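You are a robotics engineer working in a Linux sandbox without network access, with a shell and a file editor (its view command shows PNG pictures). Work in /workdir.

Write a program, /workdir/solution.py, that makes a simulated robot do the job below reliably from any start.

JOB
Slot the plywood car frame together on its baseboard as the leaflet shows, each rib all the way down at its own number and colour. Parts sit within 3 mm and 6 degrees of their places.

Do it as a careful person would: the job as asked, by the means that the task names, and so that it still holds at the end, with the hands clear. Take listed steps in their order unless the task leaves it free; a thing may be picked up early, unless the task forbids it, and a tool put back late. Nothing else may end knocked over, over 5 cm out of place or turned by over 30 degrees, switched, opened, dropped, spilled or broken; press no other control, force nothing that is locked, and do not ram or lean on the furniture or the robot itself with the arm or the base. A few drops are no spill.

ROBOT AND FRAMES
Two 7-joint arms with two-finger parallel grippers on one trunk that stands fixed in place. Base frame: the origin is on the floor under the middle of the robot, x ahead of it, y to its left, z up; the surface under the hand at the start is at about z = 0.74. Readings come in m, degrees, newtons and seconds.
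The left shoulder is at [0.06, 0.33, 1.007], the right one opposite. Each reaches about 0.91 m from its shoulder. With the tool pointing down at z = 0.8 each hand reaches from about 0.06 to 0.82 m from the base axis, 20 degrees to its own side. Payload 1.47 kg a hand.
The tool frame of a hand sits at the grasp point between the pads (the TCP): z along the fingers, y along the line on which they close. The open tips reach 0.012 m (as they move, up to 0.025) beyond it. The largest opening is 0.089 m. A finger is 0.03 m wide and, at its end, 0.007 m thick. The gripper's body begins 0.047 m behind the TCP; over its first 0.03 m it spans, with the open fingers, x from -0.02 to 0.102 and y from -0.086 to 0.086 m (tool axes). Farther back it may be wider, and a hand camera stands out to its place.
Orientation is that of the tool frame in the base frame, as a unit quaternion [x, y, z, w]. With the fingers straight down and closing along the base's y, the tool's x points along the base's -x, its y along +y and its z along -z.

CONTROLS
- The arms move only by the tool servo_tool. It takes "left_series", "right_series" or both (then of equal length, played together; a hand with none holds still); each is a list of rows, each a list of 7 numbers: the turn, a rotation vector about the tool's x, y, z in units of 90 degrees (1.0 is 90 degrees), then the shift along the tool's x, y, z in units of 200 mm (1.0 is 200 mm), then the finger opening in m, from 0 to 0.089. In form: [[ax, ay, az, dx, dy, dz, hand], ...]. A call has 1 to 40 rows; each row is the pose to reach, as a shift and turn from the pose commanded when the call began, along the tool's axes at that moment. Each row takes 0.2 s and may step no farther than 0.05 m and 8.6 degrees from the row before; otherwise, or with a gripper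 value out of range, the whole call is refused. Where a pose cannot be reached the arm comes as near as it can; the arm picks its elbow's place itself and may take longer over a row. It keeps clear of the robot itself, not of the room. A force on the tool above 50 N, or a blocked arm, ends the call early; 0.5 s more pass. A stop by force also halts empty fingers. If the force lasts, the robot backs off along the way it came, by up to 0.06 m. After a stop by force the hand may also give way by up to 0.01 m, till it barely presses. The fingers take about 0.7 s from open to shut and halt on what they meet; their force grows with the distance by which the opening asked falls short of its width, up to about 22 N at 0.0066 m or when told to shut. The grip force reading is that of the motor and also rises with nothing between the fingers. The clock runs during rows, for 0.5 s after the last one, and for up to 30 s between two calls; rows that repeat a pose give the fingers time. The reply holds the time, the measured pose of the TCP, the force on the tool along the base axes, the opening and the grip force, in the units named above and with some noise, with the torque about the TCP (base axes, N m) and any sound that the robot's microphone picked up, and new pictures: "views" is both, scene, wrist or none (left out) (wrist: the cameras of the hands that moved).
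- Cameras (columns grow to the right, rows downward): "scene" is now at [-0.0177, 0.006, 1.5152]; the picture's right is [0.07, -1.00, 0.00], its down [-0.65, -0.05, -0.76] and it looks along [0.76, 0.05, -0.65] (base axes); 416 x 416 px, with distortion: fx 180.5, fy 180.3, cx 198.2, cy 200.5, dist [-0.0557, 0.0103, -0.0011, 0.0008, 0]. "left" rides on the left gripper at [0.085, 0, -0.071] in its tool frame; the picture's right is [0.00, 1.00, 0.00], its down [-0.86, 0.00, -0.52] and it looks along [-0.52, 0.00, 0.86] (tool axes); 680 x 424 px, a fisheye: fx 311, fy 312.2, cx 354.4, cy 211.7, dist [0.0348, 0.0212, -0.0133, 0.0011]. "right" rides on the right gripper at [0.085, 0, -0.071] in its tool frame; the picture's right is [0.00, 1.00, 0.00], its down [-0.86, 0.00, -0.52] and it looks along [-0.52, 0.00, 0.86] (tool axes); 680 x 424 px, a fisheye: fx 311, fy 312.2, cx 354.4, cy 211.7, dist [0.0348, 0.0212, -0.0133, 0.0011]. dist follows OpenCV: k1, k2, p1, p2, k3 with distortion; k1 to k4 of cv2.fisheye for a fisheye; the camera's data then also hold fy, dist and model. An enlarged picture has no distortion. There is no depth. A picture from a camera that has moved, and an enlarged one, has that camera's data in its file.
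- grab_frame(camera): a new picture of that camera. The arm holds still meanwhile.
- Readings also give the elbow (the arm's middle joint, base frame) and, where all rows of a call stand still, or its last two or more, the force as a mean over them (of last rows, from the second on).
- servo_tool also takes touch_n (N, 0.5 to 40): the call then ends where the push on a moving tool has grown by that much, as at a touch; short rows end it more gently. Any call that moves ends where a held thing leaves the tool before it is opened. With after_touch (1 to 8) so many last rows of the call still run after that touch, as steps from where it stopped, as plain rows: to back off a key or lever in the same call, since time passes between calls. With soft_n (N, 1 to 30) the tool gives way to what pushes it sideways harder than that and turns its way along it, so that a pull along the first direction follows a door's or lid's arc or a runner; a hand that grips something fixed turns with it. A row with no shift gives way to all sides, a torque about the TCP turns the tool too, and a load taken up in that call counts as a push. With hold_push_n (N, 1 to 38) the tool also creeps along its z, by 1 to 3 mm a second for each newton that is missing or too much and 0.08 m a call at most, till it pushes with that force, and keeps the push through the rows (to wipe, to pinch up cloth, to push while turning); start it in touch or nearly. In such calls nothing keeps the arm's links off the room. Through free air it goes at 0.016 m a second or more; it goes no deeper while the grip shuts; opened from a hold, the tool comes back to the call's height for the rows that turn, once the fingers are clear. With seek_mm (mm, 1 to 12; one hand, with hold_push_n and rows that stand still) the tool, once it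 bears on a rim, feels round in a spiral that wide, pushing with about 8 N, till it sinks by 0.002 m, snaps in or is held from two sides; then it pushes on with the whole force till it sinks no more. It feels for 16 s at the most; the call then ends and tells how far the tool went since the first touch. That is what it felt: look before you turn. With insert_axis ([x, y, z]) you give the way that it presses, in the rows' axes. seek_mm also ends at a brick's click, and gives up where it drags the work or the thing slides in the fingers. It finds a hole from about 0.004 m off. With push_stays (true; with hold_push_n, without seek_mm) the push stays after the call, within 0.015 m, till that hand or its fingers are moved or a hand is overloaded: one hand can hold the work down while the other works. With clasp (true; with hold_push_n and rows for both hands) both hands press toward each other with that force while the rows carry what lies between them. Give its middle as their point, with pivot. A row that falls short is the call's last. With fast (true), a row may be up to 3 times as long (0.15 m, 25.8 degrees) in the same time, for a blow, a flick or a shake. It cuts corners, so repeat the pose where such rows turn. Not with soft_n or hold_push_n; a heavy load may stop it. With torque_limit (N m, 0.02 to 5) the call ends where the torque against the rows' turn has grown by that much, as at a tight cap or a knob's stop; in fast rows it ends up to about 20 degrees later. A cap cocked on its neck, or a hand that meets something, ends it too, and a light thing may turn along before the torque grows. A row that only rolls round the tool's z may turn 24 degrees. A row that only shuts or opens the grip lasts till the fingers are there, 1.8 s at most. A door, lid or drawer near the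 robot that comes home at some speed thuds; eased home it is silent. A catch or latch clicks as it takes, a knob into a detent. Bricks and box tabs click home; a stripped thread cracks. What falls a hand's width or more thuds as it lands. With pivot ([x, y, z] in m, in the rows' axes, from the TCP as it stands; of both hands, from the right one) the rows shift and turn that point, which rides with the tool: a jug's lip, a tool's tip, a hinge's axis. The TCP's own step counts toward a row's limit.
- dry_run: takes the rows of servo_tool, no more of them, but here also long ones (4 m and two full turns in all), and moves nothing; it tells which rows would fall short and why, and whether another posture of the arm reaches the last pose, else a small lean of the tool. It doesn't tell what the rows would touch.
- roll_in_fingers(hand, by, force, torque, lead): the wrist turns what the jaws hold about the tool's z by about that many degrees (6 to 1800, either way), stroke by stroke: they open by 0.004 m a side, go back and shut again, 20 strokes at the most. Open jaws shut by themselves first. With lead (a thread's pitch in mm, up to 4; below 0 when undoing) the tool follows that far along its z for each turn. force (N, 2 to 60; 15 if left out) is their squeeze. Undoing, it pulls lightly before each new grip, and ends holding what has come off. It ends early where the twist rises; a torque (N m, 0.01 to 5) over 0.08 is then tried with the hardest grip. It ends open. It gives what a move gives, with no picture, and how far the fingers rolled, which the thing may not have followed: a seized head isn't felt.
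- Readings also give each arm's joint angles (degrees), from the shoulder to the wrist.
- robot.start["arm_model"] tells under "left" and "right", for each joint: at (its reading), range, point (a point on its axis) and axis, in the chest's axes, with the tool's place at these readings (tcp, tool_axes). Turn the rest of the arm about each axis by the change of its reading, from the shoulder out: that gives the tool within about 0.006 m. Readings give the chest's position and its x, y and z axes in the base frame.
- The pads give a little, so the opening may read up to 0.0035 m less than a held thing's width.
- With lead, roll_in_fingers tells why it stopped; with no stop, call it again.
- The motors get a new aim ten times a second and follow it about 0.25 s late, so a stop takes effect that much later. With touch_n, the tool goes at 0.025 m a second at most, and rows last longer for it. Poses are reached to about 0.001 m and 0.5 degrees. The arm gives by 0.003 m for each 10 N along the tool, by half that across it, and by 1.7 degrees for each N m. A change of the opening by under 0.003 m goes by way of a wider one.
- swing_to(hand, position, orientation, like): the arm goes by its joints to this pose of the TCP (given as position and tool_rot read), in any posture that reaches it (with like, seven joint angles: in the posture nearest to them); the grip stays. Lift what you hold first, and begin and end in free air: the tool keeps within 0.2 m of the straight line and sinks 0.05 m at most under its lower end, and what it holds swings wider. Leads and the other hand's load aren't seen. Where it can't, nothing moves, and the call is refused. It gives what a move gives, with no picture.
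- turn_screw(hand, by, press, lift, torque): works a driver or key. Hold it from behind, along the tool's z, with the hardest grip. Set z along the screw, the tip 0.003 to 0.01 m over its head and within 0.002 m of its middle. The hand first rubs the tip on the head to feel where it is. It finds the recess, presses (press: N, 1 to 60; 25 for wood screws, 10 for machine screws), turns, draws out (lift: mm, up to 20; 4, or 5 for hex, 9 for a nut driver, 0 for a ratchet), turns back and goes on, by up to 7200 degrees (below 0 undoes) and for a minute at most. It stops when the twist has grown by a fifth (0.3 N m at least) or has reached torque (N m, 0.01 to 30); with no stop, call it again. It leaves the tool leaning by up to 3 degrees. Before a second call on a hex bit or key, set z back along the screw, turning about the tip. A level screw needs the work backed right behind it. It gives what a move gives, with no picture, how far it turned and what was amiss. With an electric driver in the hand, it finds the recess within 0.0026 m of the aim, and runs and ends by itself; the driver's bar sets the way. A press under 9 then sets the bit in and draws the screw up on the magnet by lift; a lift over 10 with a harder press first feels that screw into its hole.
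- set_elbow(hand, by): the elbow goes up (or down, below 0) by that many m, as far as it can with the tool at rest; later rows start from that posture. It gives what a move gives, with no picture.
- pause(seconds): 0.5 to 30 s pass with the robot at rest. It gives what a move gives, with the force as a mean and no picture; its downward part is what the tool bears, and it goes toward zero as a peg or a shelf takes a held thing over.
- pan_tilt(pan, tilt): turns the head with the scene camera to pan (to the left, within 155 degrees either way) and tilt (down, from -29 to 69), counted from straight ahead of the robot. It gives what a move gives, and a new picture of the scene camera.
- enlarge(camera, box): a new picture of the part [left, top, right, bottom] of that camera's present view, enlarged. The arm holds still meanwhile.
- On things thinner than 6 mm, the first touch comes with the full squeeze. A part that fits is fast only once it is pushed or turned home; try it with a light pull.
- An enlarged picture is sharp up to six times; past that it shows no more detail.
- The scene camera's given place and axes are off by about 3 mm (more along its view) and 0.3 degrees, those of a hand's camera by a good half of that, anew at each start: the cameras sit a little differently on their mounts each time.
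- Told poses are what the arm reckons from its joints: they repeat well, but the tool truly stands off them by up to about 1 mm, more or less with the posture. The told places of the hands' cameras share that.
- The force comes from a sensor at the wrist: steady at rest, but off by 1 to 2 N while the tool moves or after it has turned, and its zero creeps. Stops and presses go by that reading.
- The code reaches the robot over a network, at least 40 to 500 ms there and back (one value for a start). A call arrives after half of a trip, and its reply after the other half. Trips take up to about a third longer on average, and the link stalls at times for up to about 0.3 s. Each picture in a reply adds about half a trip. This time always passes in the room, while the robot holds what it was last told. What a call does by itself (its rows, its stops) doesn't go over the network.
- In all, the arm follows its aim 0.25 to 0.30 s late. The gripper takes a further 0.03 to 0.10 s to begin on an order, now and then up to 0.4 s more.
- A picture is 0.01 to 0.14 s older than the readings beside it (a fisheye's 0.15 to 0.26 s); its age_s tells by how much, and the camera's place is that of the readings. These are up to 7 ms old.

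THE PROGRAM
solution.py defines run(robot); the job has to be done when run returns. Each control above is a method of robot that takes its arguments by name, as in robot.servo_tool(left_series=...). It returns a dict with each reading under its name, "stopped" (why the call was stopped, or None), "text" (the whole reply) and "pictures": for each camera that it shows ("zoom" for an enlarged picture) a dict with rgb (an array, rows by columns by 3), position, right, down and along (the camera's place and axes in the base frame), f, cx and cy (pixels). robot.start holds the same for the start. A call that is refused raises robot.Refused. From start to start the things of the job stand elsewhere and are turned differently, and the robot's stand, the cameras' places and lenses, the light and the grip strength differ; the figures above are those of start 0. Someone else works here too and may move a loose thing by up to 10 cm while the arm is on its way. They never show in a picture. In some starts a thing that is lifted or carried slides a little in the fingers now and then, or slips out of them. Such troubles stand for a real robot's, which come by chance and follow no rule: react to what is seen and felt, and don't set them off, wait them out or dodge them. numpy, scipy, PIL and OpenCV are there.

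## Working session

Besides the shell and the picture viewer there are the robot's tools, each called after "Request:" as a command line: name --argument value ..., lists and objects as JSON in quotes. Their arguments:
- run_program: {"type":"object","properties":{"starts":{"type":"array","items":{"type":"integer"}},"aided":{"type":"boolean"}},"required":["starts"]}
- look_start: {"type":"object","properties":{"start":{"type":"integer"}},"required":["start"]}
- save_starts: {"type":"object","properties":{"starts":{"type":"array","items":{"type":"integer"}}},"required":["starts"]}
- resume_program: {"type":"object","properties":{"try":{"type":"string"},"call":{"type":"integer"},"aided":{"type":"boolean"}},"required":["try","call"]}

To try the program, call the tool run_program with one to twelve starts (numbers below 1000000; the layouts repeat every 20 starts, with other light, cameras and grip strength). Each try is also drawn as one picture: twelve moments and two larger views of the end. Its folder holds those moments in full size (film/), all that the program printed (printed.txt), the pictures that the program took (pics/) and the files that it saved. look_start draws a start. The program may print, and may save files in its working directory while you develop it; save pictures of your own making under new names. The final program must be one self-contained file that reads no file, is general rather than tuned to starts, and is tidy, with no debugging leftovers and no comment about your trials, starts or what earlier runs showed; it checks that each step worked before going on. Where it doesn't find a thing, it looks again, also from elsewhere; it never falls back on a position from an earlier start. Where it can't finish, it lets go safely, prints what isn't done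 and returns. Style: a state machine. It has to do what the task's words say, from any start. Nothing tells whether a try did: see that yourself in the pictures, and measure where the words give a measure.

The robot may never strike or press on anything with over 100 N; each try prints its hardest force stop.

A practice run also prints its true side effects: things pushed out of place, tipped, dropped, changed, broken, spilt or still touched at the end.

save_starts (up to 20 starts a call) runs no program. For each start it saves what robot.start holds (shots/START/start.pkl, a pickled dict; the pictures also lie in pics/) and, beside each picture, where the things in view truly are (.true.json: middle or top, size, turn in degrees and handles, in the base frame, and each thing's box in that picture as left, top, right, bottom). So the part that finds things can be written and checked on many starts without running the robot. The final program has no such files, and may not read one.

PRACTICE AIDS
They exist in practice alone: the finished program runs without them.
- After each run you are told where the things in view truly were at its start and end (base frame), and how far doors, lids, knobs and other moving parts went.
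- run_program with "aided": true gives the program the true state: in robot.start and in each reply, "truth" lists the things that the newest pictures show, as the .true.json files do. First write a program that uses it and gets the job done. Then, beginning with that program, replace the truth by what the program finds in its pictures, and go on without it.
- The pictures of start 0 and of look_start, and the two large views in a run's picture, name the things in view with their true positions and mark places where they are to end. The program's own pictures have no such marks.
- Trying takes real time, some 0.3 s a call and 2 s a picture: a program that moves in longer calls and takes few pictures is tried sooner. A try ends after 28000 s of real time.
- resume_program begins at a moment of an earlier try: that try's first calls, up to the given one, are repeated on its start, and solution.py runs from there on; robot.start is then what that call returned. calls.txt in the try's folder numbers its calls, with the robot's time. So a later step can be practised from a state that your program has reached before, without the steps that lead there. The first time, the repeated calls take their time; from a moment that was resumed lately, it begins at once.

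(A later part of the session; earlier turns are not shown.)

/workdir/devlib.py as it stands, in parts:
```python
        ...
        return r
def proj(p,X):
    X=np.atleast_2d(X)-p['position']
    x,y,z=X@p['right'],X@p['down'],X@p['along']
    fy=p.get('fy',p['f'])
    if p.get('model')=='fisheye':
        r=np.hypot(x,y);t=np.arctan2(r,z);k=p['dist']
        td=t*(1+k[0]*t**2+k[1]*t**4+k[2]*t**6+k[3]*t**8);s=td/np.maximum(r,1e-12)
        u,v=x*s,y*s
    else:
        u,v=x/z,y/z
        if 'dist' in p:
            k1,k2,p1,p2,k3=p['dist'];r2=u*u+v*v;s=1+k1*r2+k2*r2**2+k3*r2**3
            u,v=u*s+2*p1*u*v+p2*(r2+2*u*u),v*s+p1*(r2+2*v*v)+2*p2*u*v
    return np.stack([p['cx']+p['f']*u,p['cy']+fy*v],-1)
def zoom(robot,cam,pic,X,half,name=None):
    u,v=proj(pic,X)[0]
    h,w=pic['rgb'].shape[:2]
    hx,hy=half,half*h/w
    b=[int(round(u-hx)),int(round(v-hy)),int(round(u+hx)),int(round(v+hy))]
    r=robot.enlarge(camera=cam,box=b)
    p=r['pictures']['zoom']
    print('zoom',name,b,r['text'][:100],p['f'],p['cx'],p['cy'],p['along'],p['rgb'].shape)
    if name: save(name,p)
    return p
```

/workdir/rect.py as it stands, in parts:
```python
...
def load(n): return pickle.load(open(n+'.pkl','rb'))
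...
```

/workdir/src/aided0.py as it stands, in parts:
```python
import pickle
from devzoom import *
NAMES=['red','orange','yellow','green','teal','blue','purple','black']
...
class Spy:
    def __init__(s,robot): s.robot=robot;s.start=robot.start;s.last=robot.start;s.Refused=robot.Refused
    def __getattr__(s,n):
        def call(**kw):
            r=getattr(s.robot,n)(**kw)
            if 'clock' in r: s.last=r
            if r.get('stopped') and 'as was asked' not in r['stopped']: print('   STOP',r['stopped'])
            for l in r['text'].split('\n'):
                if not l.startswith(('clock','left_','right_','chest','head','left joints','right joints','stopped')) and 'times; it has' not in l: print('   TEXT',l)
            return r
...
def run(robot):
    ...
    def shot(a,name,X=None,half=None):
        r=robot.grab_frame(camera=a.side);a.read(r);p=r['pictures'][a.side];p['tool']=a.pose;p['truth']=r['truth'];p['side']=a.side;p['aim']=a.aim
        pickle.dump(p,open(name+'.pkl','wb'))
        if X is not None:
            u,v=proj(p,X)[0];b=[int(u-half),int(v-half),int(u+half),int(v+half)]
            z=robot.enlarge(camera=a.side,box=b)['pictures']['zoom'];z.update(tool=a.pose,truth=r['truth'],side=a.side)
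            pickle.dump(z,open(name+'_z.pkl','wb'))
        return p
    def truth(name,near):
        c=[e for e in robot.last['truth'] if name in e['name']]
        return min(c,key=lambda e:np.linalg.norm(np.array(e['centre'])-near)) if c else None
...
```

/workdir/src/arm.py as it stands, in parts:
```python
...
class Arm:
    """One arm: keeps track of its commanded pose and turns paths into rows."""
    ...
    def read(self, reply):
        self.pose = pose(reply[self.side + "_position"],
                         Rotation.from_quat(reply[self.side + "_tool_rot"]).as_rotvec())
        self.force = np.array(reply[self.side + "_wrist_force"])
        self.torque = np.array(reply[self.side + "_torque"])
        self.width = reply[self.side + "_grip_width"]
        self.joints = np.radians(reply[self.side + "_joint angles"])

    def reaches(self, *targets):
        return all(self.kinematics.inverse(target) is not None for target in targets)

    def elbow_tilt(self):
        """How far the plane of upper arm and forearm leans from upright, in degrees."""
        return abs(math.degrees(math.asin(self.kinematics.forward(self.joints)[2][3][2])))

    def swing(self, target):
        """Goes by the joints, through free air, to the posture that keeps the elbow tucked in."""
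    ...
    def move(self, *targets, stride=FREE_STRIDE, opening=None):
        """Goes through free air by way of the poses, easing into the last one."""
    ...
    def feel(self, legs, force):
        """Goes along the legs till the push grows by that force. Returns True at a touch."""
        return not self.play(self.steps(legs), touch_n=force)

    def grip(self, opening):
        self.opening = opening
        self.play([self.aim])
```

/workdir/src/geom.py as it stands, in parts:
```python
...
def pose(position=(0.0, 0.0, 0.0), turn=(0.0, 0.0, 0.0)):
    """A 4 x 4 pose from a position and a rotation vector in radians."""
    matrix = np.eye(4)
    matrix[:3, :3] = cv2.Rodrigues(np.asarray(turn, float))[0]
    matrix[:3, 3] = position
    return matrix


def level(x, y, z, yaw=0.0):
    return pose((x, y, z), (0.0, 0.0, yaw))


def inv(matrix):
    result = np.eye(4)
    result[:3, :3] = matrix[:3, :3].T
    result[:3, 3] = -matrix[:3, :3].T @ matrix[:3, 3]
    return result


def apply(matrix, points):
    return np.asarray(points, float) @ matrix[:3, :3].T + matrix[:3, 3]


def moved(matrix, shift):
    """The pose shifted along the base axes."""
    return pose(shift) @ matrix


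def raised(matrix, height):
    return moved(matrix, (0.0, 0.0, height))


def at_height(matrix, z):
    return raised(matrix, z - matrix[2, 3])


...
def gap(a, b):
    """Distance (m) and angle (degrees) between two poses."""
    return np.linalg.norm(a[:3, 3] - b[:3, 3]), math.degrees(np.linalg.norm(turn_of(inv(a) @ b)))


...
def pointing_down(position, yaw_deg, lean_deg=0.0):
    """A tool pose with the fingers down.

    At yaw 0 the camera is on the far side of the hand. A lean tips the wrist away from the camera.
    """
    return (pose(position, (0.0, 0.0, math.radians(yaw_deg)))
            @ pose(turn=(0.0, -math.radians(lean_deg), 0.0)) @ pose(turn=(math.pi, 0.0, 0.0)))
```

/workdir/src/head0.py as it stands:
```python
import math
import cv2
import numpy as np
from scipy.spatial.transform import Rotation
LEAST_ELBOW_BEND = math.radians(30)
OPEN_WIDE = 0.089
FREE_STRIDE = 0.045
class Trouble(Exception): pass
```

```bash
cd /workdir && sed -i "s/r=robot.grab_frame(camera=a.side);a.read(r);p=/r=robot.grab_frame(camera=a.side);p=/; s/if 'clock' in r: s.last=r/if 'clock' in r: s.last=r\n            if 'truth' in r: s.truth=r['truth']/; s/robot.last\['truth'\]/robot.truth/; s/s.last=robot.start;/s.last=robot.start;s.truth=robot.start['truth'];/; s/'stopped')) and/'stopped','taken')) and/" src/aided0.py && grep -n "truth" src/aided0.py | head -20
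cat > mk_aided.py <<'E'
import re,sys
d=open('devlib.py').read()
proj=d[d.index('def proj'):d.index('def zoom')]
s=''.join(open('src/'+n).read()+'\n\n' for n in ['head0.py','geom.py','arm.py'])+open('src/'+sys.argv[1]).read().replace('from devzoom import *',proj)
open('solution.py','w').write(s)
E
python mk_aided.py aided0.py; grep -n "grab_frame" -A3 runs/006_start3/solution.py 2>/dev/null | head; ls runs/006_start3 | head -50; sed -n 1,12p runs/006_start3/calls.txt | cut -c1-200
```

```text
6:    def __init__(s,robot): s.robot=robot;s.start=robot.start;s.last=robot.start;s.truth=robot.start['truth'];s.Refused=robot.Refused
11:            if 'truth' in r: s.truth=r['truth']
22:        r=robot.grab_frame(camera=a.side);p=r['pictures'][a.side];p['tool']=a.pose;p['truth']=r['truth'];p['side']=a.side;p['aim']=a.aim
26:            z=robot.enlarge(camera=a.side,box=b)['pictures']['zoom'];z.update(tool=a.pose,truth=r['truth'],side=a.side)
29:    def truth(name,near):
30:        c=[e for e in robot.truth if name in e['name']]
33:        e=truth(name,a.pose[:3,3]) if name else None
37:    T=robot.start['truth']
113:        r=s.robot.grab_frame(camera=s.side);p=r['pictures'][s.side];p['tcp']=s.p;p['rot']=s.R.as_quat();p['truth']=r.get('truth');save(name,p);return p
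114-def tr(r,name):
115-    for e in r.get('truth') or []:
116-        if name in e['name']: print('    truth',e['name'],e['centre'],e['yaw'],e['tilt'],e['foot_top_z'])
black_held.pkl
black_held.png
black_hover.pkl
black_hover.png
black_in.pkl
black_in.png
black_out.pkl
black_out.png
black_pre.pkl
black_pre.png
blue_held.pkl
blue_held.png
blue_hover.pkl
blue_hover.png
blue_in.pkl
blue_in.png
blue_out.pkl
blue_out.png
blue_pre.pkl
blue_pre.png
calls.txt
film
film.png
green_held.pkl
green_held.png
green_hover.pkl
green_hover.png
green_in.pkl
green_in.png
green_out.pkl
green_out.png
green_pre.pkl
green_pre.png
left_held.pkl
left_held.png
left_hover.pkl
left_hover.png
left_in.pkl
left_in.png
left_out.pkl
left_out.png
left_pre.pkl
left_pre.png
orange_held.pkl
orange_held.png
orange_hover.pkl
orange_hover.png
orange_in.pkl
orange_in.png
orange_out.pkl
1 2.3 s swing_to
2 4.7 s swing_to
3 6.8 s servo_tool
4 7.6 s servo_tool
5 7.8 s grab_frame
6 9.3 s servo_tool
7 10.2 s servo_tool
8 11.5 s servo_tool
9 11.6 s grab_frame
10 13.6 s servo_tool
11 16.4 s servo_tool
12 17.3 s servo_tool
```

```bash
cd /workdir && sed -i "s/p\['truth'\]=r\['truth'\]/p['truth']=robot.truth/; s/truth=r\['truth'\],side/truth=robot.truth,side/" src/aided0.py && python mk_aided.py aided0.py
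```

```text
(no output)
```

Request:
run_program --starts '[3]' --aided true

```text
start 3: the program crashed; ended at 156 s after 106 calls; force stops 0; side effects: none; picture: runs/009_start3/film.png
truly, at the start (base frame, m): side profile middle [0.703, 0.195, 0.803], turned -90.0 degrees; side profile middle [0.703, -0.185, 0.803], turned -90.0 degrees; red taped rib middle [0.585, 0.295, 0.775], turned 0.0 degrees; orange taped rib middle [0.585, -0.33, 0.78], turned 0.0 degrees; yellow taped rib middle [0.585, -0.24, 0.784], turned 0.0 degrees; green taped rib middle [0.585, 0.385, 0.796], turned 0.0 degrees; teal taped rib middle [0.585, -0.285, 0.8], turned 0.0 degrees; blue taped rib middle [0.585, 0.25, 0.797], turned 0.0 degrees; purple taped rib middle [0.585, -0.375, 0.789], turned 0.0 degrees; black taped rib middle [0.585, 0.34, 0.784], turned 0.0 degrees; grooved baseboard middle [0.55, 0.005, 0.762], turned -90.0 degrees; frame board middle [0.585, 0.005, 0.752], turned -90.0 degrees
truly, at the end (base frame, m): side profile middle [0.516, 0.005, 0.815], turned -90.0 degrees; side profile middle [0.584, 0.005, 0.815], turned -90.0 degrees; red taped rib middle [0.55, -0.135, 0.795], turned 0.0 degrees; orange taped rib middle [0.55, -0.095, 0.8], turned 0.0 degrees; yellow taped rib middle [0.551, -0.055, 0.804], turned 0.0 degrees; green taped rib middle [0.586, 0.385, 0.796], turned 0.0 degrees; teal taped rib middle [0.585, -0.288, 0.8], turned 0.0 degrees; blue taped rib middle [0.585, 0.253, 0.797], turned 0.0 degrees; purple taped rib middle [0.585, -0.375, 0.789], turned 0.0 degrees; black taped rib middle [0.585, 0.34, 0.784], turned 0.0 degrees; grooved baseboard middle [0.55, 0.005, 0.762], turned -90.0 degrees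; frame board middle [0.585, 0.005, 0.752], turned -90.0 degrees
r=[-0.2 -0.2 -0.7] F=[ 0.2 -0.2 -0.8] w=0.0059 tilt=5 ey=-0.287 | [  0.   0. -35.] yaw 0.0 tilt 0 foot 0.835
114.1 r down True left 1.2 p=[ 0.5501 -0.0951  0.8362] err=[ 0.1 -0.1  0. ] F=[-0.1  0.3  0.6] w=0.0059 tilt=5 ey=-0.281 | [ -0.   0. -36.] yaw 0.0 tilt 0 foot 0.772
116.4 r out p=[ 0.5498 -0.0951  0.8965] err=[-0.2 -0.1  0.3] F=[-0.2  0.3 -0.3] w=0.0178 tilt=5 ey=-0.287 | [  0.   0. -96.] yaw 0.0 tilt 0 foot 0.772
===== 4yellow right lean 0
119.6 r pre p=[ 0.5841 -0.2401  0.8947] err=[-0.9 -0.1 -0.3] F=[ 0.   0.1 -0.3] w=0.0178 tilt=2 ey=-0.318 | [   1.    0. -111.] yaw 0.0 tilt 0 foot 0.752
125.0 r closed p=[ 0.5848 -0.2396  0.8165] err=[-0.2  0.4 -0.5] F=[0.2 0.1 0.5] w=0.0059 tilt=3 ey=-0.316 | [  0.  -0. -32.] yaw 0.0 tilt 0 foot 0.752
127.5 r lifted p=[ 0.5852 -0.2397  0.9453] err=[0.2 0.3 0.3] F=[0.6 0.2 0.2] w=0.0059 tilt=2 ey=-0.318 | [  1.  -0. -32.] yaw 0.0 tilt 0 foot 0.881
129.8 r hover p=[ 0.5495 -0.0546  0.9124] err=[-0.5  0.4 -0.6] F=[-0.1 -0.1  0.2] w=0.0059 tilt=5 ey=-0.274 | [  1.  -0. -32.] yaw 0.0 tilt 0 foot 0.848
129.8 r hover p=[ 0.5495 -0.0546  0.9124] err=[-0.5  0.4 -0.6] F=[-0.1 -0.1  0.2] w=0.0059 tilt=5 ey=-0.274 | [  1.  -0. -31.] yaw 0.0 tilt 0 foot 0.848
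140.3 r down True left -0.5 p=[ 0.5502 -0.0549  0.8365] err=[0.2 0.1 0. ] F=[-0.2 -0.4  0.4] w=0.0059 tilt=6 ey=-0.266 | [  1.  -0. -32.] yaw 0.0 tilt 0 foot 0.772
142.7 r out p=[ 0.5503 -0.0547  0.8964] err=[ 0.3  0.3 -0.1] F=[ 0.1 -0.3 -0.1] w=0.0178 tilt=5 ey=-0.272 | [  1.  -0. -92.] yaw 0.0 tilt 0 foot 0.772
===== 5green left lean 0
149.1 l pre p=[0.5851 0.3857 0.9012] err=[0.1 0.7 0.2] F=[-0.3 -0.1  0.1] w=0.0175 tilt=1 ey=0.338 | [  -0.   -1. -105.] yaw 0.0 tilt 0 foot 0.752
153.5 l closed p=[0.585  0.3854 0.8408] err=[ 0.   0.4 -0.2] F=[ 0.  -0.1 -0.1] w=0.0059 tilt=1 ey=0.339 | [  0.  -0. -45.] yaw 0.0 tilt 0 foot 0.752
   STOP stopped in row 7 (left hand): the held thing left the tool; the commanded pose is now the measured one
Traceback (most recent call last):
  File "solution.py", line 305, in run
    a.move(*lift[1:],stride=0.025);log(a,'lifted',n)
    ~~~~~~^^^^^^^^^^^^^^^^^^^^^^^^
  File "solution.py", line 208, in move
    raise Trouble(f"the {self.side} arm was stopped on its way")
<run_path>.Trouble: the left arm was stopped on its way
```

```bash
cd /workdir && cut -c1-210 runs/009_start3/printed.txt | head -48; tail -8 runs/009_start3/calls.txt; ls runs/009_start3 runs/009_start3/film
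```

```text
3.9 l viewA p=[0.5699 0.2754 0.9798] err=[-0.1  0.4 -0.2] F=[-1.1 -3.3  1.9] w=0.0889 tilt=1 ey=0.318 
8.3 r viewA p=[ 0.5703 -0.265   0.9799] err=[ 0.3  0.  -0.1] F=[ 0.  -0.3  0.3] w=0.0889 tilt=1 ey=-0.314 
===== 0side left lean 0
13.3 l pre p=[0.7029 0.1945 0.9074] err=[-0.1 -0.5 -0.1] F=[-0.8 -2.4  1.1] w=0.0175 tilt=1 ey=0.284 | [   0.    1. -104.] yaw -90.0 tilt 0 foot 0.752
17.8 l closed p=[0.703  0.1948 0.8472] err=[ 0.  -0.2 -0.3] F=[-0.1  0.1  0.6] w=0.0059 tilt=1 ey=0.283 | [  0.   0. -44.] yaw -90.0 tilt 0 foot 0.752
20.4 l lifted p=[0.6832 0.195  0.9573] err=[ 0.2  0.  -0.2] F=[-0.2 -0.1 -0.9] w=0.0059 tilt=1 ey=0.289 | [ -0.   1. -45.] yaw -90.0 tilt 0 foot 0.862
23.4 l hover p=[0.5155 0.005  0.8756] err=[-0.5 -0.   0.1] F=[ 0.1 -0.2 -0.8] w=0.0059 tilt=4 ey=0.249 | [  1.   0. -45.] yaw -90.0 tilt 0 foot 0.78
23.4 l hover p=[0.5155 0.005  0.8756] err=[-0.5 -0.   0.1] F=[ 0.1 -0.2 -0.8] w=0.0059 tilt=4 ey=0.249 | [ -0.   0. -45.] yaw -90.0 tilt 0 foot 0.78
26.4 l down True left -0.2 p=[0.5161 0.005  0.8593] err=[ 0.1 -0.   0. ] F=[-0.1 -0.3  0. ] w=0.0059 tilt=4 ey=0.247 | [ -0.   1. -44.] yaw -90.0 tilt 0 foot 0.764
28.8 l out p=[0.5166 0.005  0.9202] err=[ 0.6 -0.   0.9] F=[ 0.   0.  -0.1] w=0.0178 tilt=3 ey=0.256 | [  -1.    0. -105.] yaw -90.0 tilt 0 foot 0.764
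===== 1side right lean 0
36.2 r pre p=[ 0.7035 -0.1851  0.9078] err=[ 0.5 -0.1  0.3] F=[0.5 0.1 0.1] w=0.0175 tilt=2 ey=-0.283 | [  -1.    0. -105.] yaw -90.0 tilt 0 foot 0.752
40.6 r closed p=[ 0.7032 -0.185   0.8471] err=[ 0.2  0.  -0.4] F=[-0.1 -0.4  0. ] w=0.0059 tilt=2 ey=-0.282 | [ -0.   0. -44.] yaw -90.0 tilt 0 foot 0.752
43.1 r lifted p=[ 0.683  -0.1853  0.9578] err=[ 0.  -0.3  0.3] F=[-0.1 -0.3 -1.1] w=0.0059 tilt=2 ey=-0.288 | [  0.   0. -45.] yaw -90.0 tilt 0 foot 0.863
46.0 r hover p=[0.5837 0.0048 0.8751] err=[-0.3 -0.2 -0.4] F=[ 0.1 -0.2 -1.4] w=0.0059 tilt=5 ey=-0.231 | [  0.   0. -44.] yaw -90.0 tilt 0 foot 0.78
46.0 r hover p=[0.5837 0.0048 0.8751] err=[-0.3 -0.2 -0.4] F=[ 0.1 -0.2 -1.4] w=0.0059 tilt=5 ey=-0.231 | [  0.   0. -44.] yaw -90.0 tilt 0 foot 0.781
49.0 r down True left -0.6 p=[0.584  0.0054 0.8589] err=[0.  0.4 0. ] F=[-0.4  0.3  0.1] w=0.0059 tilt=5 ey=-0.229 | [  0.   1. -44.] yaw -90.0 tilt 0 foot 0.764
51.4 r out p=[0.5836 0.005  0.9187] err=[-0.4 -0.  -0.2] F=[-0.5  0.1  0. ] w=0.0178 tilt=5 ey=-0.235 | [   0.    1. -104.] yaw -90.0 tilt 0 foot 0.764
===== 2red left lean 0
58.2 l pre p=[0.5851 0.2954 0.8953] err=[0.1 0.4 0.3] F=[-0.3 -1.1  1.2] w=0.0178 tilt=1 ey=0.319 | [  -0.   -0. -120.] yaw 0.0 tilt 0 foot 0.752
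TOUCH on the way down
64.2 l closed p=[0.585  0.2951 0.8098] err=[0.  0.1 0.3] F=[0.6 0.  0.4] w=0.0059 tilt=0 ey=0.320 | [  0.  -0. -35.] yaw 0.0 tilt 0 foot 0.752
66.6 l lifted p=[0.5854 0.2954 0.9338] err=[0.4 0.4 0.8] F=[ 0.4  0.4 -0.3] w=0.0059 tilt=0 ey=0.323 | [ -0.  -0. -35.] yaw 0.0 tilt 0 foot 0.876
70.5 l hover p=[ 0.5503 -0.1344  0.8784] err=[ 0.3  0.6 -0.6] F=[ 0.1  0.2 -0.1] w=0.0059 tilt=8 ey=0.170 | [ -0.   0. -34.] yaw 0.0 tilt 0 foot 0.82
70.5 l hover p=[ 0.5503 -0.1344  0.8784] err=[ 0.3  0.6 -0.6] F=[ 0.1  0.2 -0.1] w=0.0059 tilt=8 ey=0.170 | [ -0.   0. -34.] yaw 0.0 tilt 0 foot 0.821
82.7 l down True left 5.1 p=[ 0.55   -0.1352  0.8301] err=[ 0.  -0.2  0. ] F=[0.1 0.1 0.6] w=0.0059 tilt=8 ey=0.166 | [  0.   0. -34.] yaw 0.0 tilt 0 foot 0.772
85.2 l out p=[ 0.5498 -0.1352  0.8898] err=[-0.2 -0.2 -0.3] F=[-0.6  0.2 -0.3] w=0.0178 tilt=8 ey=0.170 | [  0.   0. -95.] yaw 0.0 tilt 0 foot 0.772
===== 3orange right lean 0
91.8 r pre p=[ 0.5845 -0.3305  0.8946] err=[-0.5 -0.5 -0.4] F=[-0.1 -0.4  0.2] w=0.0175 tilt=2 ey=-0.337 | [   0.    1. -115.] yaw 0.0 tilt 0 foot 0.752
TOUCH on the way down
97.5 r closed p=[ 0.5852 -0.3299  0.8162] err=[0.2 0.1 0.2] F=[0.  0.2 0.7] w=0.0059 tilt=2 ey=-0.339 | [ -0.  -0. -36.] yaw 0.0 tilt 0 foot 0.752
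100.0 r lifted p=[ 0.585  -0.3302  0.943 ] err=[ 0.  -0.2  0. ] F=[ 0.2  0.3 -0.7] w=0.0059 tilt=1 ey=-0.335 | [  0.   0. -36.] yaw 0.0 tilt 0 foot 0.879
102.8 r hover p=[ 0.5498 -0.0952  0.8993] err=[-0.2 -0.2 -0.7] F=[ 0.2 -0.2 -0.8] w=0.0059 tilt=5 ey=-0.287 | [  0.   0. -36.] yaw 0.0 tilt 0 foot 0.835
102.8 r hover p=[ 0.5498 -0.0952  0.8993] err=[-0.2 -0.2 -0.7] F=[ 0.2 -0.2 -0.8] w=0.0059 tilt=5 ey=-0.287 | [  0.   0. -35.] yaw 0.0 tilt 0 foot 0.835
114.1 r down True left 1.2 p=[ 0.5501 -0.0951  0.8362] err=[ 0.1 -0.1  0. ] F=[-0.1  0.3  0.6] w=0.0059 tilt=5 ey=-0.281 | [ -0.   0. -36.] yaw 0.0 tilt 0 foot 0.772
116.4 r out p=[ 0.5498 -0.0951  0.8965] err=[-0.2 -0.1  0.3] F=[-0.2  0.3 -0.3] w=0.0178 tilt=5 ey=-0.287 | [  0.   0. -96.] yaw 0.0 tilt 0 foot 0.772
===== 4yellow right lean 0
119.6 r pre p=[ 0.5841 -0.2401  0.8947] err=[-0.9 -0.1 -0.3] F=[ 0.   0.1 -0.3] w=0.0178 tilt=2 ey=-0.318 | [   1.    0. -111.] yaw 0.0 tilt 0 foot 0.752
125.0 r closed p=[ 0.5848 -0.2396  0.8165] err=[-0.2  0.4 -0.5] F=[0.2 0.1 0.5] w=0.0059 tilt=3 ey=-0.316 | [  0.  -0. -32.] yaw 0.0 tilt 0 foot 0.752
127.5 r lifted p=[ 0.5852 -0.2397  0.9453] err=[0.2 0.3 0.3] F=[0.6 0.2 0.2] w=0.0059 tilt=2 ey=-0.318 | [  1.  -0. -32.] yaw 0.0 tilt 0 foot 0.881
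129.8 r hover p=[ 0.5495 -0.0546  0.9124] err=[-0.5  0.4 -0.6] F=[-0.1 -0.1  0.2] w=0.0059 tilt=5 ey=-0.274 | [  1.  -0. -32.] yaw 0.0 tilt 0 foot 0.848
129.8 r hover p=[ 0.5495 -0.0546  0.9124] err=[-0.5  0.4 -0.6] F=[-0.1 -0.1  0.2] w=0.0059 tilt=5 ey=-0.274 | [  1.  -0. -31.] yaw 0.0 tilt 0 foot 0.848
140.3 r down True left -0.5 p=[ 0.5502 -0.0549  0.8365] err=[0.2 0.1 0. ] F=[-0.2 -0.4  0.4] w=0.0059 tilt=6 ey=-0.266 | [  1.  -0. -32.] yaw 0.0 tilt 0 foot 0.772
142.7 r out p=[ 0.5503 -0.0547  0.8964] err=[ 0.3  0.3 -0.1] F=[ 0.1 -0.3 -0.1] w=0.0178 tilt=5 ey=-0.272 | [  1.  -0. -92.] yaw 0.0 tilt 0 foot 0.772
===== 5green left lean 0
149.1 l pre p=[0.5851 0.3857 0.9012] err=[0.1 0.7 0.2] F=[-0.3 -0.1  0.1] w=0.0175 tilt=1 ey=0.338 | [  -0.   -1. -105.] yaw 0.0 tilt 0 foot 0.752
153.5 l closed p=[0.585  0.3854 0.8408] err=[ 0.   0.4 -0.2] F=[ 0.  -0.1 -0.1] w=0.0059 tilt=1 ey=0.339 | [  0.  -0. -45.] yaw 0.0 tilt 0 foot 0.752
   STOP stopped in row 7 (left hand): the held thing left the tool; the commanded pose is now the measured one
99 147.5 s swing_to
100 149.1 s servo_tool
101 149.3 s grab_frame
102 152.4 s servo_tool
103 153.5 s servo_tool
104 153.8 s grab_frame
105 154.0 s enlarge
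106 156.1 s servo_tool
runs/009_start3:
0side_held.pkl
0side_held_z.pkl
0side_hover.pkl
0side_hover_z.pkl
0side_out.pkl
0side_pre.pkl
1side_held.pkl
1side_held_z.pkl
1side_hover.pkl
1side_hover_z.pkl
1side_out.pkl
1side_pre.pkl
2red_held.pkl
2red_held_z.pkl
2red_hover.pkl
2red_hover_z.pkl
2red_out.pkl
2red_pre.pkl
2red_watch.pkl
2red_watch_z.pkl
3orange_held.pkl
3orange_held_z.pkl
3orange_hover.pkl
3orange_hover_z.pkl
3orange_out.pkl
3orange_pre.pkl
3orange_watch.pkl
3orange_watch_z.pkl
4yellow_held.pkl
4yellow_held_z.pkl
4yellow_hover.pkl
4yellow_hover_z.pkl
4yellow_out.pkl
4yellow_pre.pkl
4yellow_watch.pkl
4yellow_watch_z.pkl
5green_held.pkl
5green_held_z.pkl
5green_pre.pkl
calls.txt
film
film.png
left_viewA.pkl
pics
printed.txt
right_viewA.pkl
solution.py

runs/009_start3/film:
00_0s.png
01_13s.png
02_26s.png
03_40s.png
04_51s.png
05_63s.png
06_83s.png
07_96s.png
08_109s.png
09_124s.png
10_140s.png
11_156s.png
```

View /workdir/runs/009_start3/film.png

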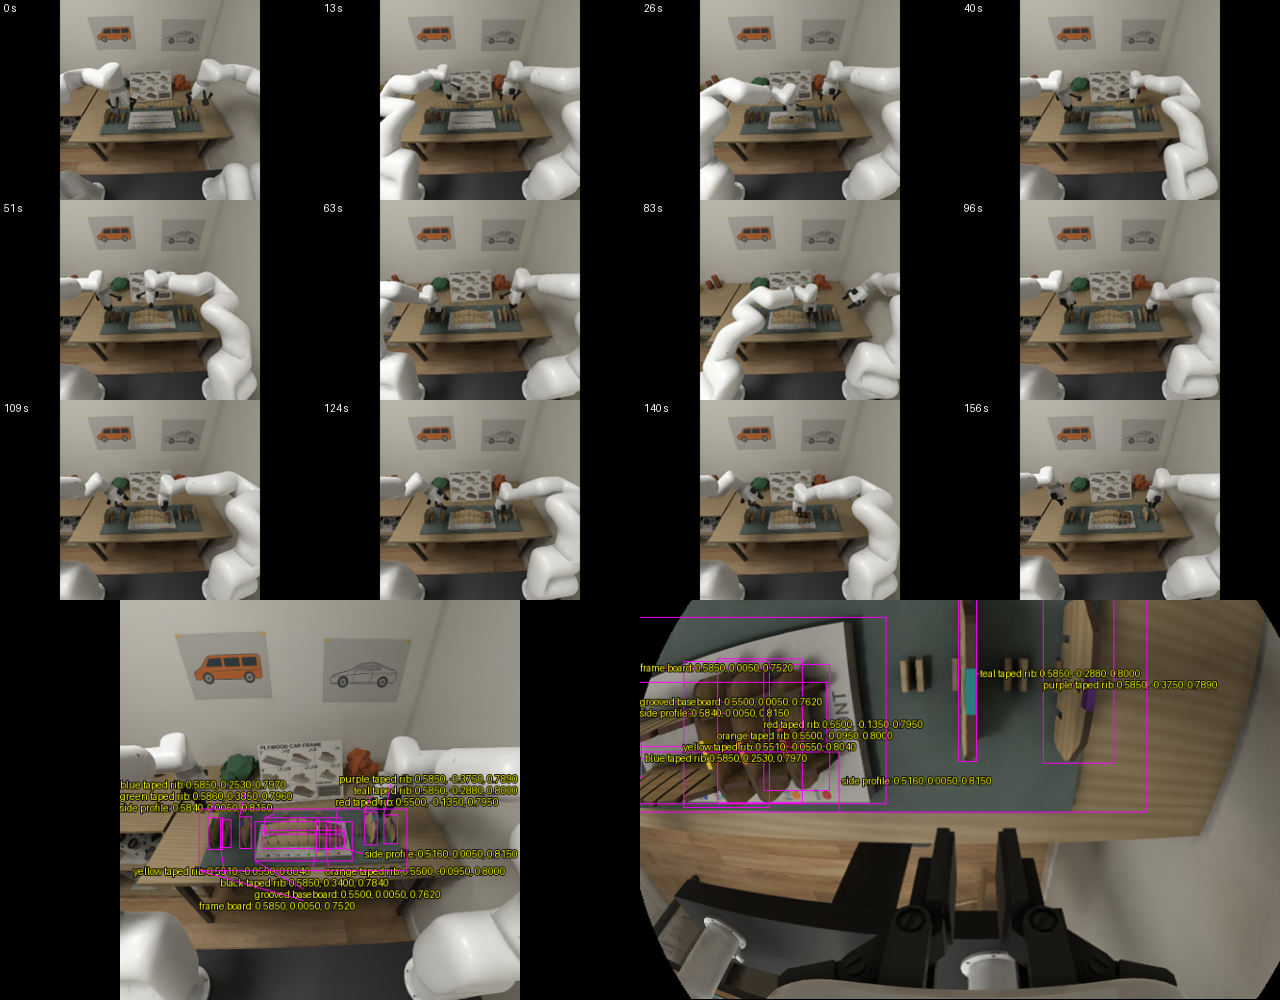

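```bash
cd /workdir && cat > sheet.py <<'E'
import sys,pickle,cv2,numpy as np
def sheet(files,out,cols=2,w=680):
    ims=[]
    for f in files:
        im=pickle.load(open(f,'rb'))['rgb'][...,::-1].copy() if isinstance(f,str) else f
        im=cv2.resize(im,(w,int(im.shape[0]*w/im.shape[1])),interpolation=cv2.INTER_AREA if w<im.shape[1] else cv2.INTER_CUBIC)
        if isinstance(f,str): cv2.putText(im,f.split('/',1)[-1],(4,14),0,0.45,(0,255,255),1)
        ims.append(im)
    rows=[]
    for i in range(0,len(ims),cols):
        r=ims[i:i+cols];h=max(x.shape[0] for x in r)
        r=[np.pad(x,((0,h-x.shape[0]),(0,0),(0,0))) for x in r]+[np.zeros((h,w,3),np.uint8)]*(cols-len(r))
        rows.append(np.hstack(r))
    cv2.imwrite(out,np.vstack(rows))
if __name__=='__main__':
    sheet(sys.argv[4:],sys.argv[1],int(sys.argv[2]),int(sys.argv[3]))
E
R=runs/009_start3; python sheet.py v/a.png 2 680 $R/2red_watch.pkl $R/4yellow_watch.pkl $R/2red_watch_z.pkl $R/4yellow_watch_z.pkl; python sheet.py v/b.png 2 680 $R/0side_hover.pkl $R/4yellow_hover.pkl $R/0side_hover_z.pkl $R/4yellow_hover_z.pkl
```

```text
(no output)
```

View /workdir/v/a.png

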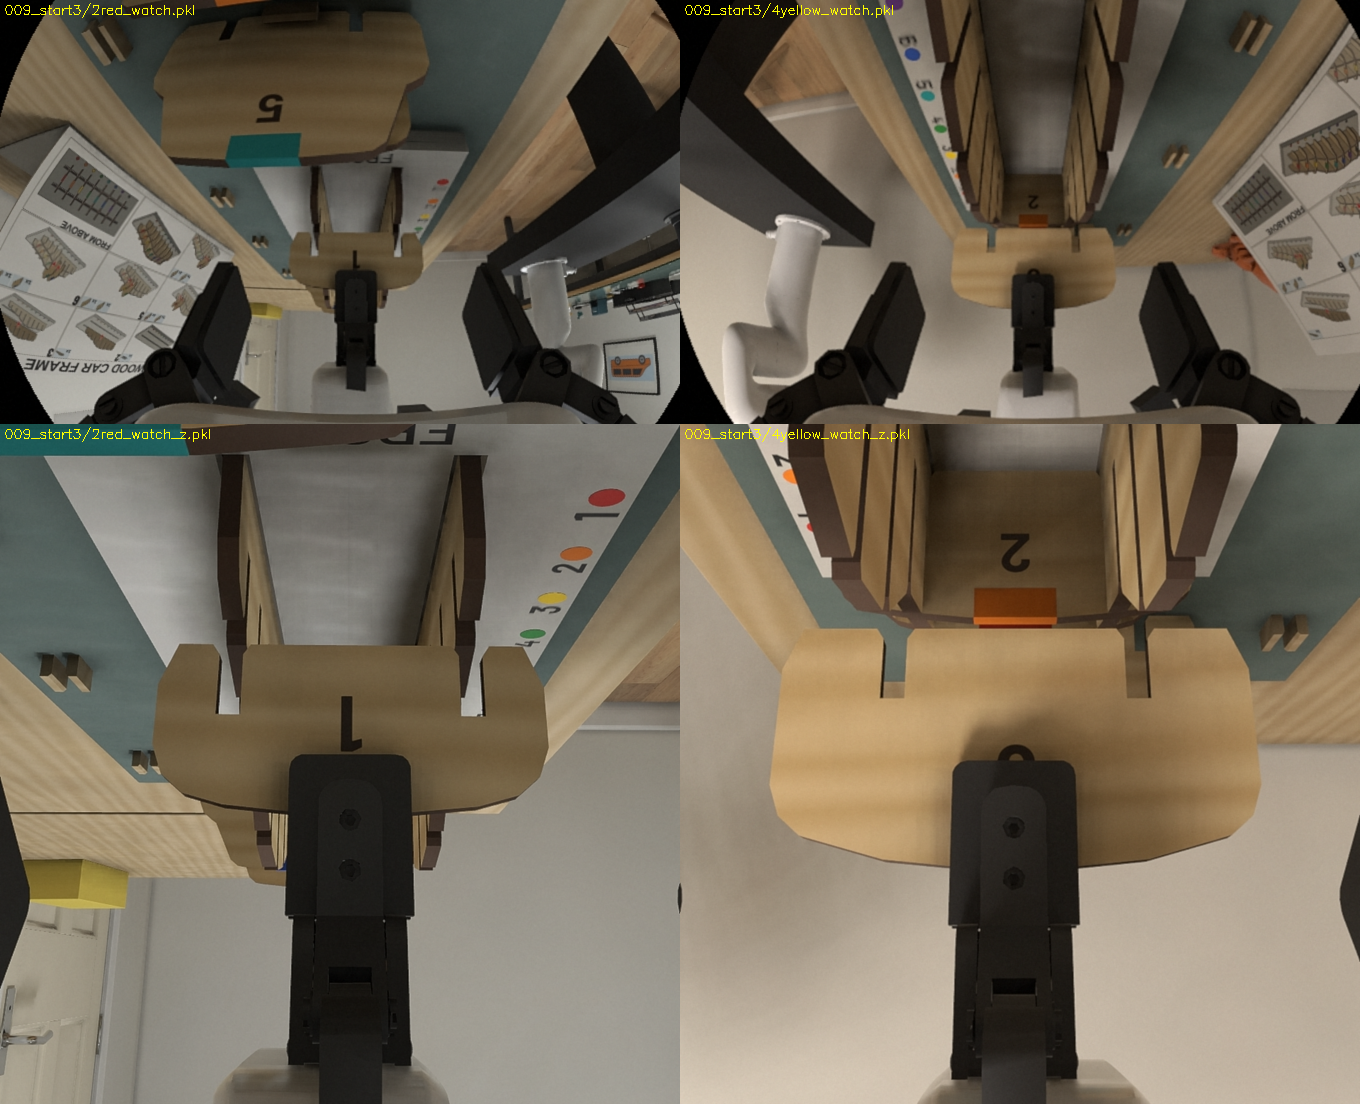

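View /workdir/v/b.png

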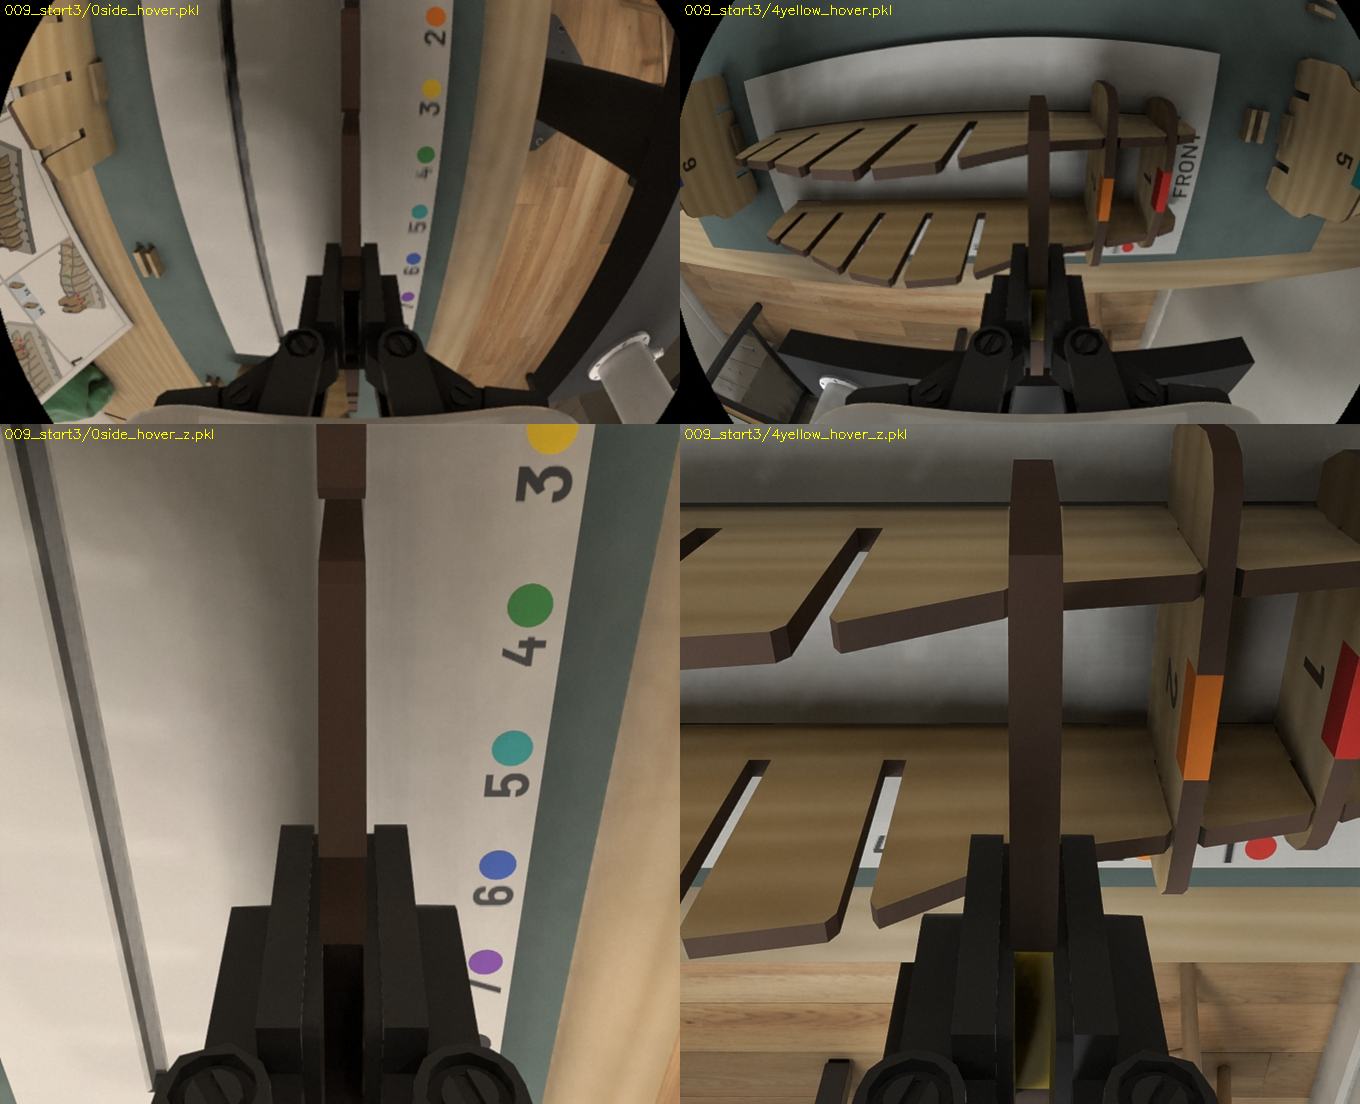

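```bash
cd /workdir && python - <<'E'
import pickle
p=pickle.load(open('runs/009_start3/4yellow_hover.pkl','rb'))
print({k:(v if k not in('rgb','truth') else '..') for k,v in p.items()})
for e in p['truth'][:14]: print(e)
E
```

```text
{'position': array([ 0.6344, -0.0549,  0.983 ]), 'right': array([-1.e-04, -1.e+00,  6.e-04]), 'down': array([-8.557e-01,  5.000e-04,  5.175e-01]), 'along': array([-5.175e-01, -4.000e-04, -8.557e-01]), 'f': 311.0, 'cx': 354.4, 'cy': 211.7, 'fy': 312.2, 'dist': array([ 0.0348,  0.0212, -0.0133,  0.0011]), 'model': 'fisheye', 'age_s': 0.186, 'rgb': '..', 'tool': array([[ 9.99998000e-01,  1.22464619e-19, -1.99999800e-03,
         5.49500000e-01],
       [-1.22464619e-19, -1.00000000e+00, -1.22464619e-16,
        -5.46000000e-02],
       [-1.99999800e-03,  1.22464619e-16, -9.99998000e-01,
         9.12400000e-01],
       [ 0.00000000e+00,  0.00000000e+00,  0.00000000e+00,
         1.00000000e+00]]), 'truth': '..', 'side': 'right', 'aim': array([[ 1.0000000e+00,  0.0000000e+00,  0.0000000e+00,  5.5000000e-01],
       [ 0.0000000e+00, -1.0000000e+00, -1.2246468e-16, -5.5000000e-02],
       [ 0.0000000e+00,  1.2246468e-16, -1.0000000e+00,  9.1300000e-01],
       [ 0.0000000e+00,  0.0000000e+00,  0.0000000e+00,  1.0000000e+00]])}
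{'name': 'side profile', 'centre': [0.516, 0.005, 0.815], 'size': [0.33, 0.006, 0.101], 'yaw': -90.0, 'tilt': 0, 'foot_top_z': [0.764, 0.865]}
{'name': 'side profile', 'centre': [0.584, 0.005, 0.815], 'size': [0.33, 0.006, 0.101], 'yaw': -90.0, 'tilt': 0, 'foot_top_z': [0.764, 0.865]}
{'name': 'red taped rib', 'centre': [0.55, -0.135, 0.795], 'size': [0.108, 0.006, 0.047], 'yaw': 0.0, 'tilt': 0, 'foot_top_z': [0.772, 0.819]}
{'name': 'orange taped rib', 'centre': [0.55, -0.095, 0.8], 'size': [0.124, 0.006, 0.057], 'yaw': 0.0, 'tilt': 0, 'foot_top_z': [0.772, 0.829]}
{'name': 'yellow taped rib', 'centre': [0.55, -0.055, 0.88], 'size': [0.13, 0.006, 0.065], 'yaw': 0.0, 'tilt': 0, 'foot_top_z': [0.848, 0.913]}
{'name': 'green taped rib', 'centre': [0.585, 0.385, 0.796], 'size': [0.132, 0.006, 0.089], 'yaw': 0.0, 'tilt': 0, 'foot_top_z': [0.752, 0.841]}
{'name': 'teal taped rib', 'centre': [0.585, -0.288, 0.8], 'size': [0.134, 0.006, 0.096], 'yaw': 0.0, 'tilt': 4, 'foot_top_z': [0.752, 0.848]}
{'name': 'blue taped rib', 'centre': [0.585, 0.253, 0.797], 'size': [0.136, 0.006, 0.09], 'yaw': 0.0, 'tilt': 4, 'foot_top_z': [0.752, 0.842]}
{'name': 'purple taped rib', 'centre': [0.585, -0.375, 0.789], 'size': [0.132, 0.006, 0.075], 'yaw': 0.0, 'tilt': 0, 'foot_top_z': [0.752, 0.827]}
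{'name': 'black taped rib', 'centre': [0.585, 0.34, 0.784], 'size': [0.116, 0.006, 0.064], 'yaw': 0.0, 'tilt': 0, 'foot_top_z': [0.752, 0.816]}
{'name': 'grooved baseboard', 'centre': [0.55, 0.005, 0.762], 'size': [0.38, 0.176, 0.02], 'yaw': -90.0, 'tilt': 0, 'foot_top_z': [0.752, 0.772]}
{'name': 'frame board', 'centre': [0.585, 0.005, 0.752], 'size': [0.82, 0.3, 0.024], 'yaw': -90.0, 'tilt': 0, 'foot_top_z': [0.74, 0.764]}
{'name': 'frame leaflet', 'centre': [0.908, 0.006, 0.873], 'size': [0.42, 0.193, 0.265], 'yaw': -85.0, 'tilt': 0, 'foot_top_z': [0.74, 1.005]}
```

```bash
cd /workdir && cat > src/aided1.py <<'E'
import pickle
from devzoom import *
NAMES=['red','orange','yellow','green','teal','blue','purple','black']
TOPS=[.054,.065,.076,.095,.101,.098,.083,.072]
class Spy:
    def __init__(s,robot):
        s.robot=robot;s.start=robot.start;s.last=robot.start;s.Refused=robot.Refused;s.known={};s.held=None;s.see(robot.start['truth'])
    def see(s,truth):
        k=0
        for e in truth:
            n=e['name']
            if 'side' in n:
                old=[m for m in s.known if m.startswith('side')]
                if len(old)<2: n='side0' if sum('side' in x['name'] for x in truth)==2 and e['centre'][1]==max(x['centre'][1] for x in truth if 'side' in x['name']) else 'side1'
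                elif sum('side' in x['name'] for x in truth)==2: n=s.order[k]
                else: n=min(old,key=lambda m:np.linalg.norm(np.array(e['centre'])-s.known[m]['centre'])-(0.3 if m==s.held and e['centre'][2]>0.81 else 0))
                if len(old)<2: s.order=getattr(s,'order',[])+[n]
                k+=1
            else: n=n.split()[0] if 'rib' in n else n
            o=s.known.get(n)
            if o and n!=s.held and (np.abs(np.array(e['centre'])-o['centre']).max()>0.0015 or abs(e['yaw']-o['yaw'])>1.1 or abs(e['tilt']-o['tilt'])>1):
                print(f"   MOVED {s.last['clock']} {n} {o['centre']} -> {e['centre']} yaw {e['yaw']} tilt {e['tilt']} z {e['foot_top_z']}")
            s.known[n]=e
    def __getattr__(s,n):
        def call(**kw):
            r=getattr(s.robot,n)(**kw)
            if 'clock' in r: s.last=r
            if 'truth' in r: s.see(r['truth'])
            if r.get('stopped') and 'as was asked' not in r['stopped']: print('   STOP',r['clock'],r['stopped'][:90])
            for l in r['text'].split('\n'):
                if not l.startswith(('clock','left_','right_','chest','head','left joints','right joints','stopped','taken')) and 'times; it has' not in l: print('   TEXT',l)
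            return r
        return call
def run(robot):
    np.set_printoptions(precision=4,suppress=True,linewidth=200)
    robot=Spy(robot)
    arms={h:Arm(robot,h) for h in('left','right')}
    def shot(a,name,X=None,half=None):
        r=robot.grab_frame(camera=a.side);p=r['pictures'][a.side];p['tool']=a.pose;p['truth']=dict(robot.known);p['side']=a.side;p['aim']=a.aim;p['width']=a.width
        pickle.dump(p,open(name+'.pkl','wb'))
        if X is not None:
            u,v=proj(p,X)[0];b=[int(u-half),int(v-half),int(u+half),int(v+half)]
            z=robot.enlarge(camera=a.side,box=b)['pictures']['zoom'];z.update(tool=a.pose,truth=p['truth'],side=a.side,width=a.width)
            pickle.dump(z,open(name+'_z.pkl','wb'))
        return p
    def log(a,tag,name=None,full=False):
        e=robot.known[name]
        d=np.round(1e3*(np.array(e['centre'])-a.pose[:3,3]))
        if full: print(f"{robot.last['clock']:.1f} {a.side[0]} {tag} p={a.pose[:3,3]} F={a.force} w={a.width} | {e['centre']} yaw {e['yaw']} tilt {e['tilt']} z {e['foot_top_z']}")
        return f"{tag}{d.astype(int).tolist()}y{e['yaw']:.0f}t{e['tilt']} "
    K=robot.known
    bx,by=K['side0']['centre'][0]-.153,(K['side0']['centre'][1]+K['side1']['centre'][1])/2
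    WATCH=robot.start['head pan, tilt'] and abs(bx-.55)+abs(by-.005)<.01
    park={h:(max(bx-0.02,0.5),by+a.outward*0.30,0.98) for h,a in arms.items()}
    for h,a in arms.items():
        a.swing(pointing_down((min(bx,0.55)+0.02,by+a.outward*0.27,0.98),0));shot(a,h+'_viewA')
    p=robot.grab_frame(camera='scene')['pictures']['scene'];p['truth']=dict(K);pickle.dump(p,open('scene.pkl','wb'))
    def board():
        e=K['grooved baseboard'];return level(*e['centre'][:2],0,np.radians(e['yaw']+90))
    jobs=[('side0',level(-.034,0,.764,-np.pi/2),.0995,.008),('side1',level(.034,0,.764,-np.pi/2),.0995,.008)]
    for i,n in enumerate(NAMES): jobs.append((n,level(0,-.14+.04*i,.772),K[n]['size'][2],TOPS[i]-.008))
    for j,(n,Q0,h,entry) in enumerate(jobs):
      for attempt in range(3):
        tag=f'{j}{n}'+('' if attempt==0 else f'_{attempt}');rail=n.startswith('side')
        e=K[n]
        if e['tilt']>8 or abs(e['foot_top_z'][0]-.752)>.002: print('SKIP',n,e);break
        P=level(*e['centre'][:2],.752,np.radians(e['yaw']));Q=board()@Q0
        side='left' if P[1,3]>by else 'right';a=arms[side];other=arms['right' if side=='left' else 'left']
        up={'side0':-.004,'side1':-.004,'red':.015,'orange':.012}.get(n,0.0)
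        yaw=(0 if side=='left' else 180) if rail else 0
        clear=0.862 if rail else 0.880
        for lean in range(0,56,5):
            G=pointing_down((0,0,h+up),yaw,lean)
            lift=[P@G,raised(P@G,0.03),moved(raised(P@G,clear-.752),(-0.02*rail,0,0))]
            if a.reaches(*lift,raised(P@G,0.06),raised(Q@G,max(entry+0.008,clear-Q[2,3])),Q@G):break
        msg=f'{tag} {side} lean {lean}: '
        pre=raised(P@G,0.06)
        if pre[2,3]<0.895: pre=at_height(pre,0.895)
        high=at_height(pre,max(pre[2,3],0.93))
        if gap(a.aim,pre)[1]>60 or a.elbow_tilt()>6:
            hi=at_height(pre,0.97);hi[:2,3]=park[side][:2]
            a.swing(hi)
            if rail: shot(a,tag+'_viewB')
        a.move(high,pre,opening=0.015)
        shot(a,tag+'_pre')
        if np.linalg.norm(np.array(K[n]['centre'])-e['centre'])>.003: continue
        if a.feel([(raised(P@G,0.035),0.006),(P@G,0.005)],4): msg+='TOUCH '
        a.grip(0.0);robot.held=n;msg+=log(a,'closed',n)
        try:
            a.move(*lift[1:],stride=0.025);msg+=log(a,'lifted',n)
            Q=board()@Q0;hover=raised(Q@G,entry+0.008)
            a.move(raised(Q@G,max(entry+0.008,clear-Q[2,3])),hover,stride=0.035)
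        except Trouble:
            print(msg);log(a,'LOST',n,True);robot.pause(seconds=1);shot(a,tag+'_lost');log(a,'LOST',n,True);robot.held=None
            a.move(at_height(a.aim,max(a.aim[2,3],.95)));continue
        shot(a,tag+'_hover',apply(a.pose,(0.035,0,0.01)),125);msg+=log(a,'hover',n)
        if WATCH and j>4:
            c=apply(hover@inv(G),(0,0,h/2))
            w=pointing_down(c+(0,other.outward*0.13,0.05),90*other.outward,-35)
            other.swing(moved(w,(0,other.outward*0.1,0.05)));other.move(w,opening=0.089)
            shot(other,tag+'_watch',c,115)
            other.move(moved(w,(0,other.outward*0.15,0.05)))
        Q=board()@Q0
        e=K[n];off=np.array(e['centre'])-apply(a.pose@inv(G),(0,0,e['size'][2]/2));off[np.abs(off)<.0013]=0
        if np.abs(off).max()>0: msg+=f'OFF{np.round(off*1e3,1)} '
        S=moved(Q@G,-off)
        a.move(raised(S,entry+0.008))
        legs=[(raised(S,entry+0.002),0.004),(raised(S,entry-0.006),0.0025)]
        if not rail: legs+=[(raised(S,0.023),0.005),(raised(S,0.016),0.0025),(raised(S,0.003),0.005)]
        legs+=[(raised(S,-0.008),0.0025)]
        t=a.feel(legs,4);msg+=log(a,f'down {t} left {1e3*(a.pose[2,3]-S[2,3]):.1f}',n)
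        a.grip(0.018)
        out=at_height(a.aim,a.aim[2,3]+0.06)
        a.move(out,stride=0.03);shot(a,tag+'_out');e=K[n];robot.held=None
        print(f"{robot.last['clock']:.0f}",msg,'END',np.round(1e3*(np.array(e['centre'][:2])-Q[:2,3])),e['yaw'],e['tilt'],e['foot_top_z'][0])
        nxt=K[jobs[j+1][0]]['centre'] if j+1<len(jobs) else None
        end=at_height(out,0.95);end[:2,3]=park[side][:2]
        if nxt is None or (nxt[1]>by)!=(side=='left'): a.move(at_height(out,max(out[2,3],0.92)),end)
        elif out[2,3]<0.92: a.move(at_height(out,0.92))
        break
E
python mk_aided.py aided1.py
```

```text
(no output)
```

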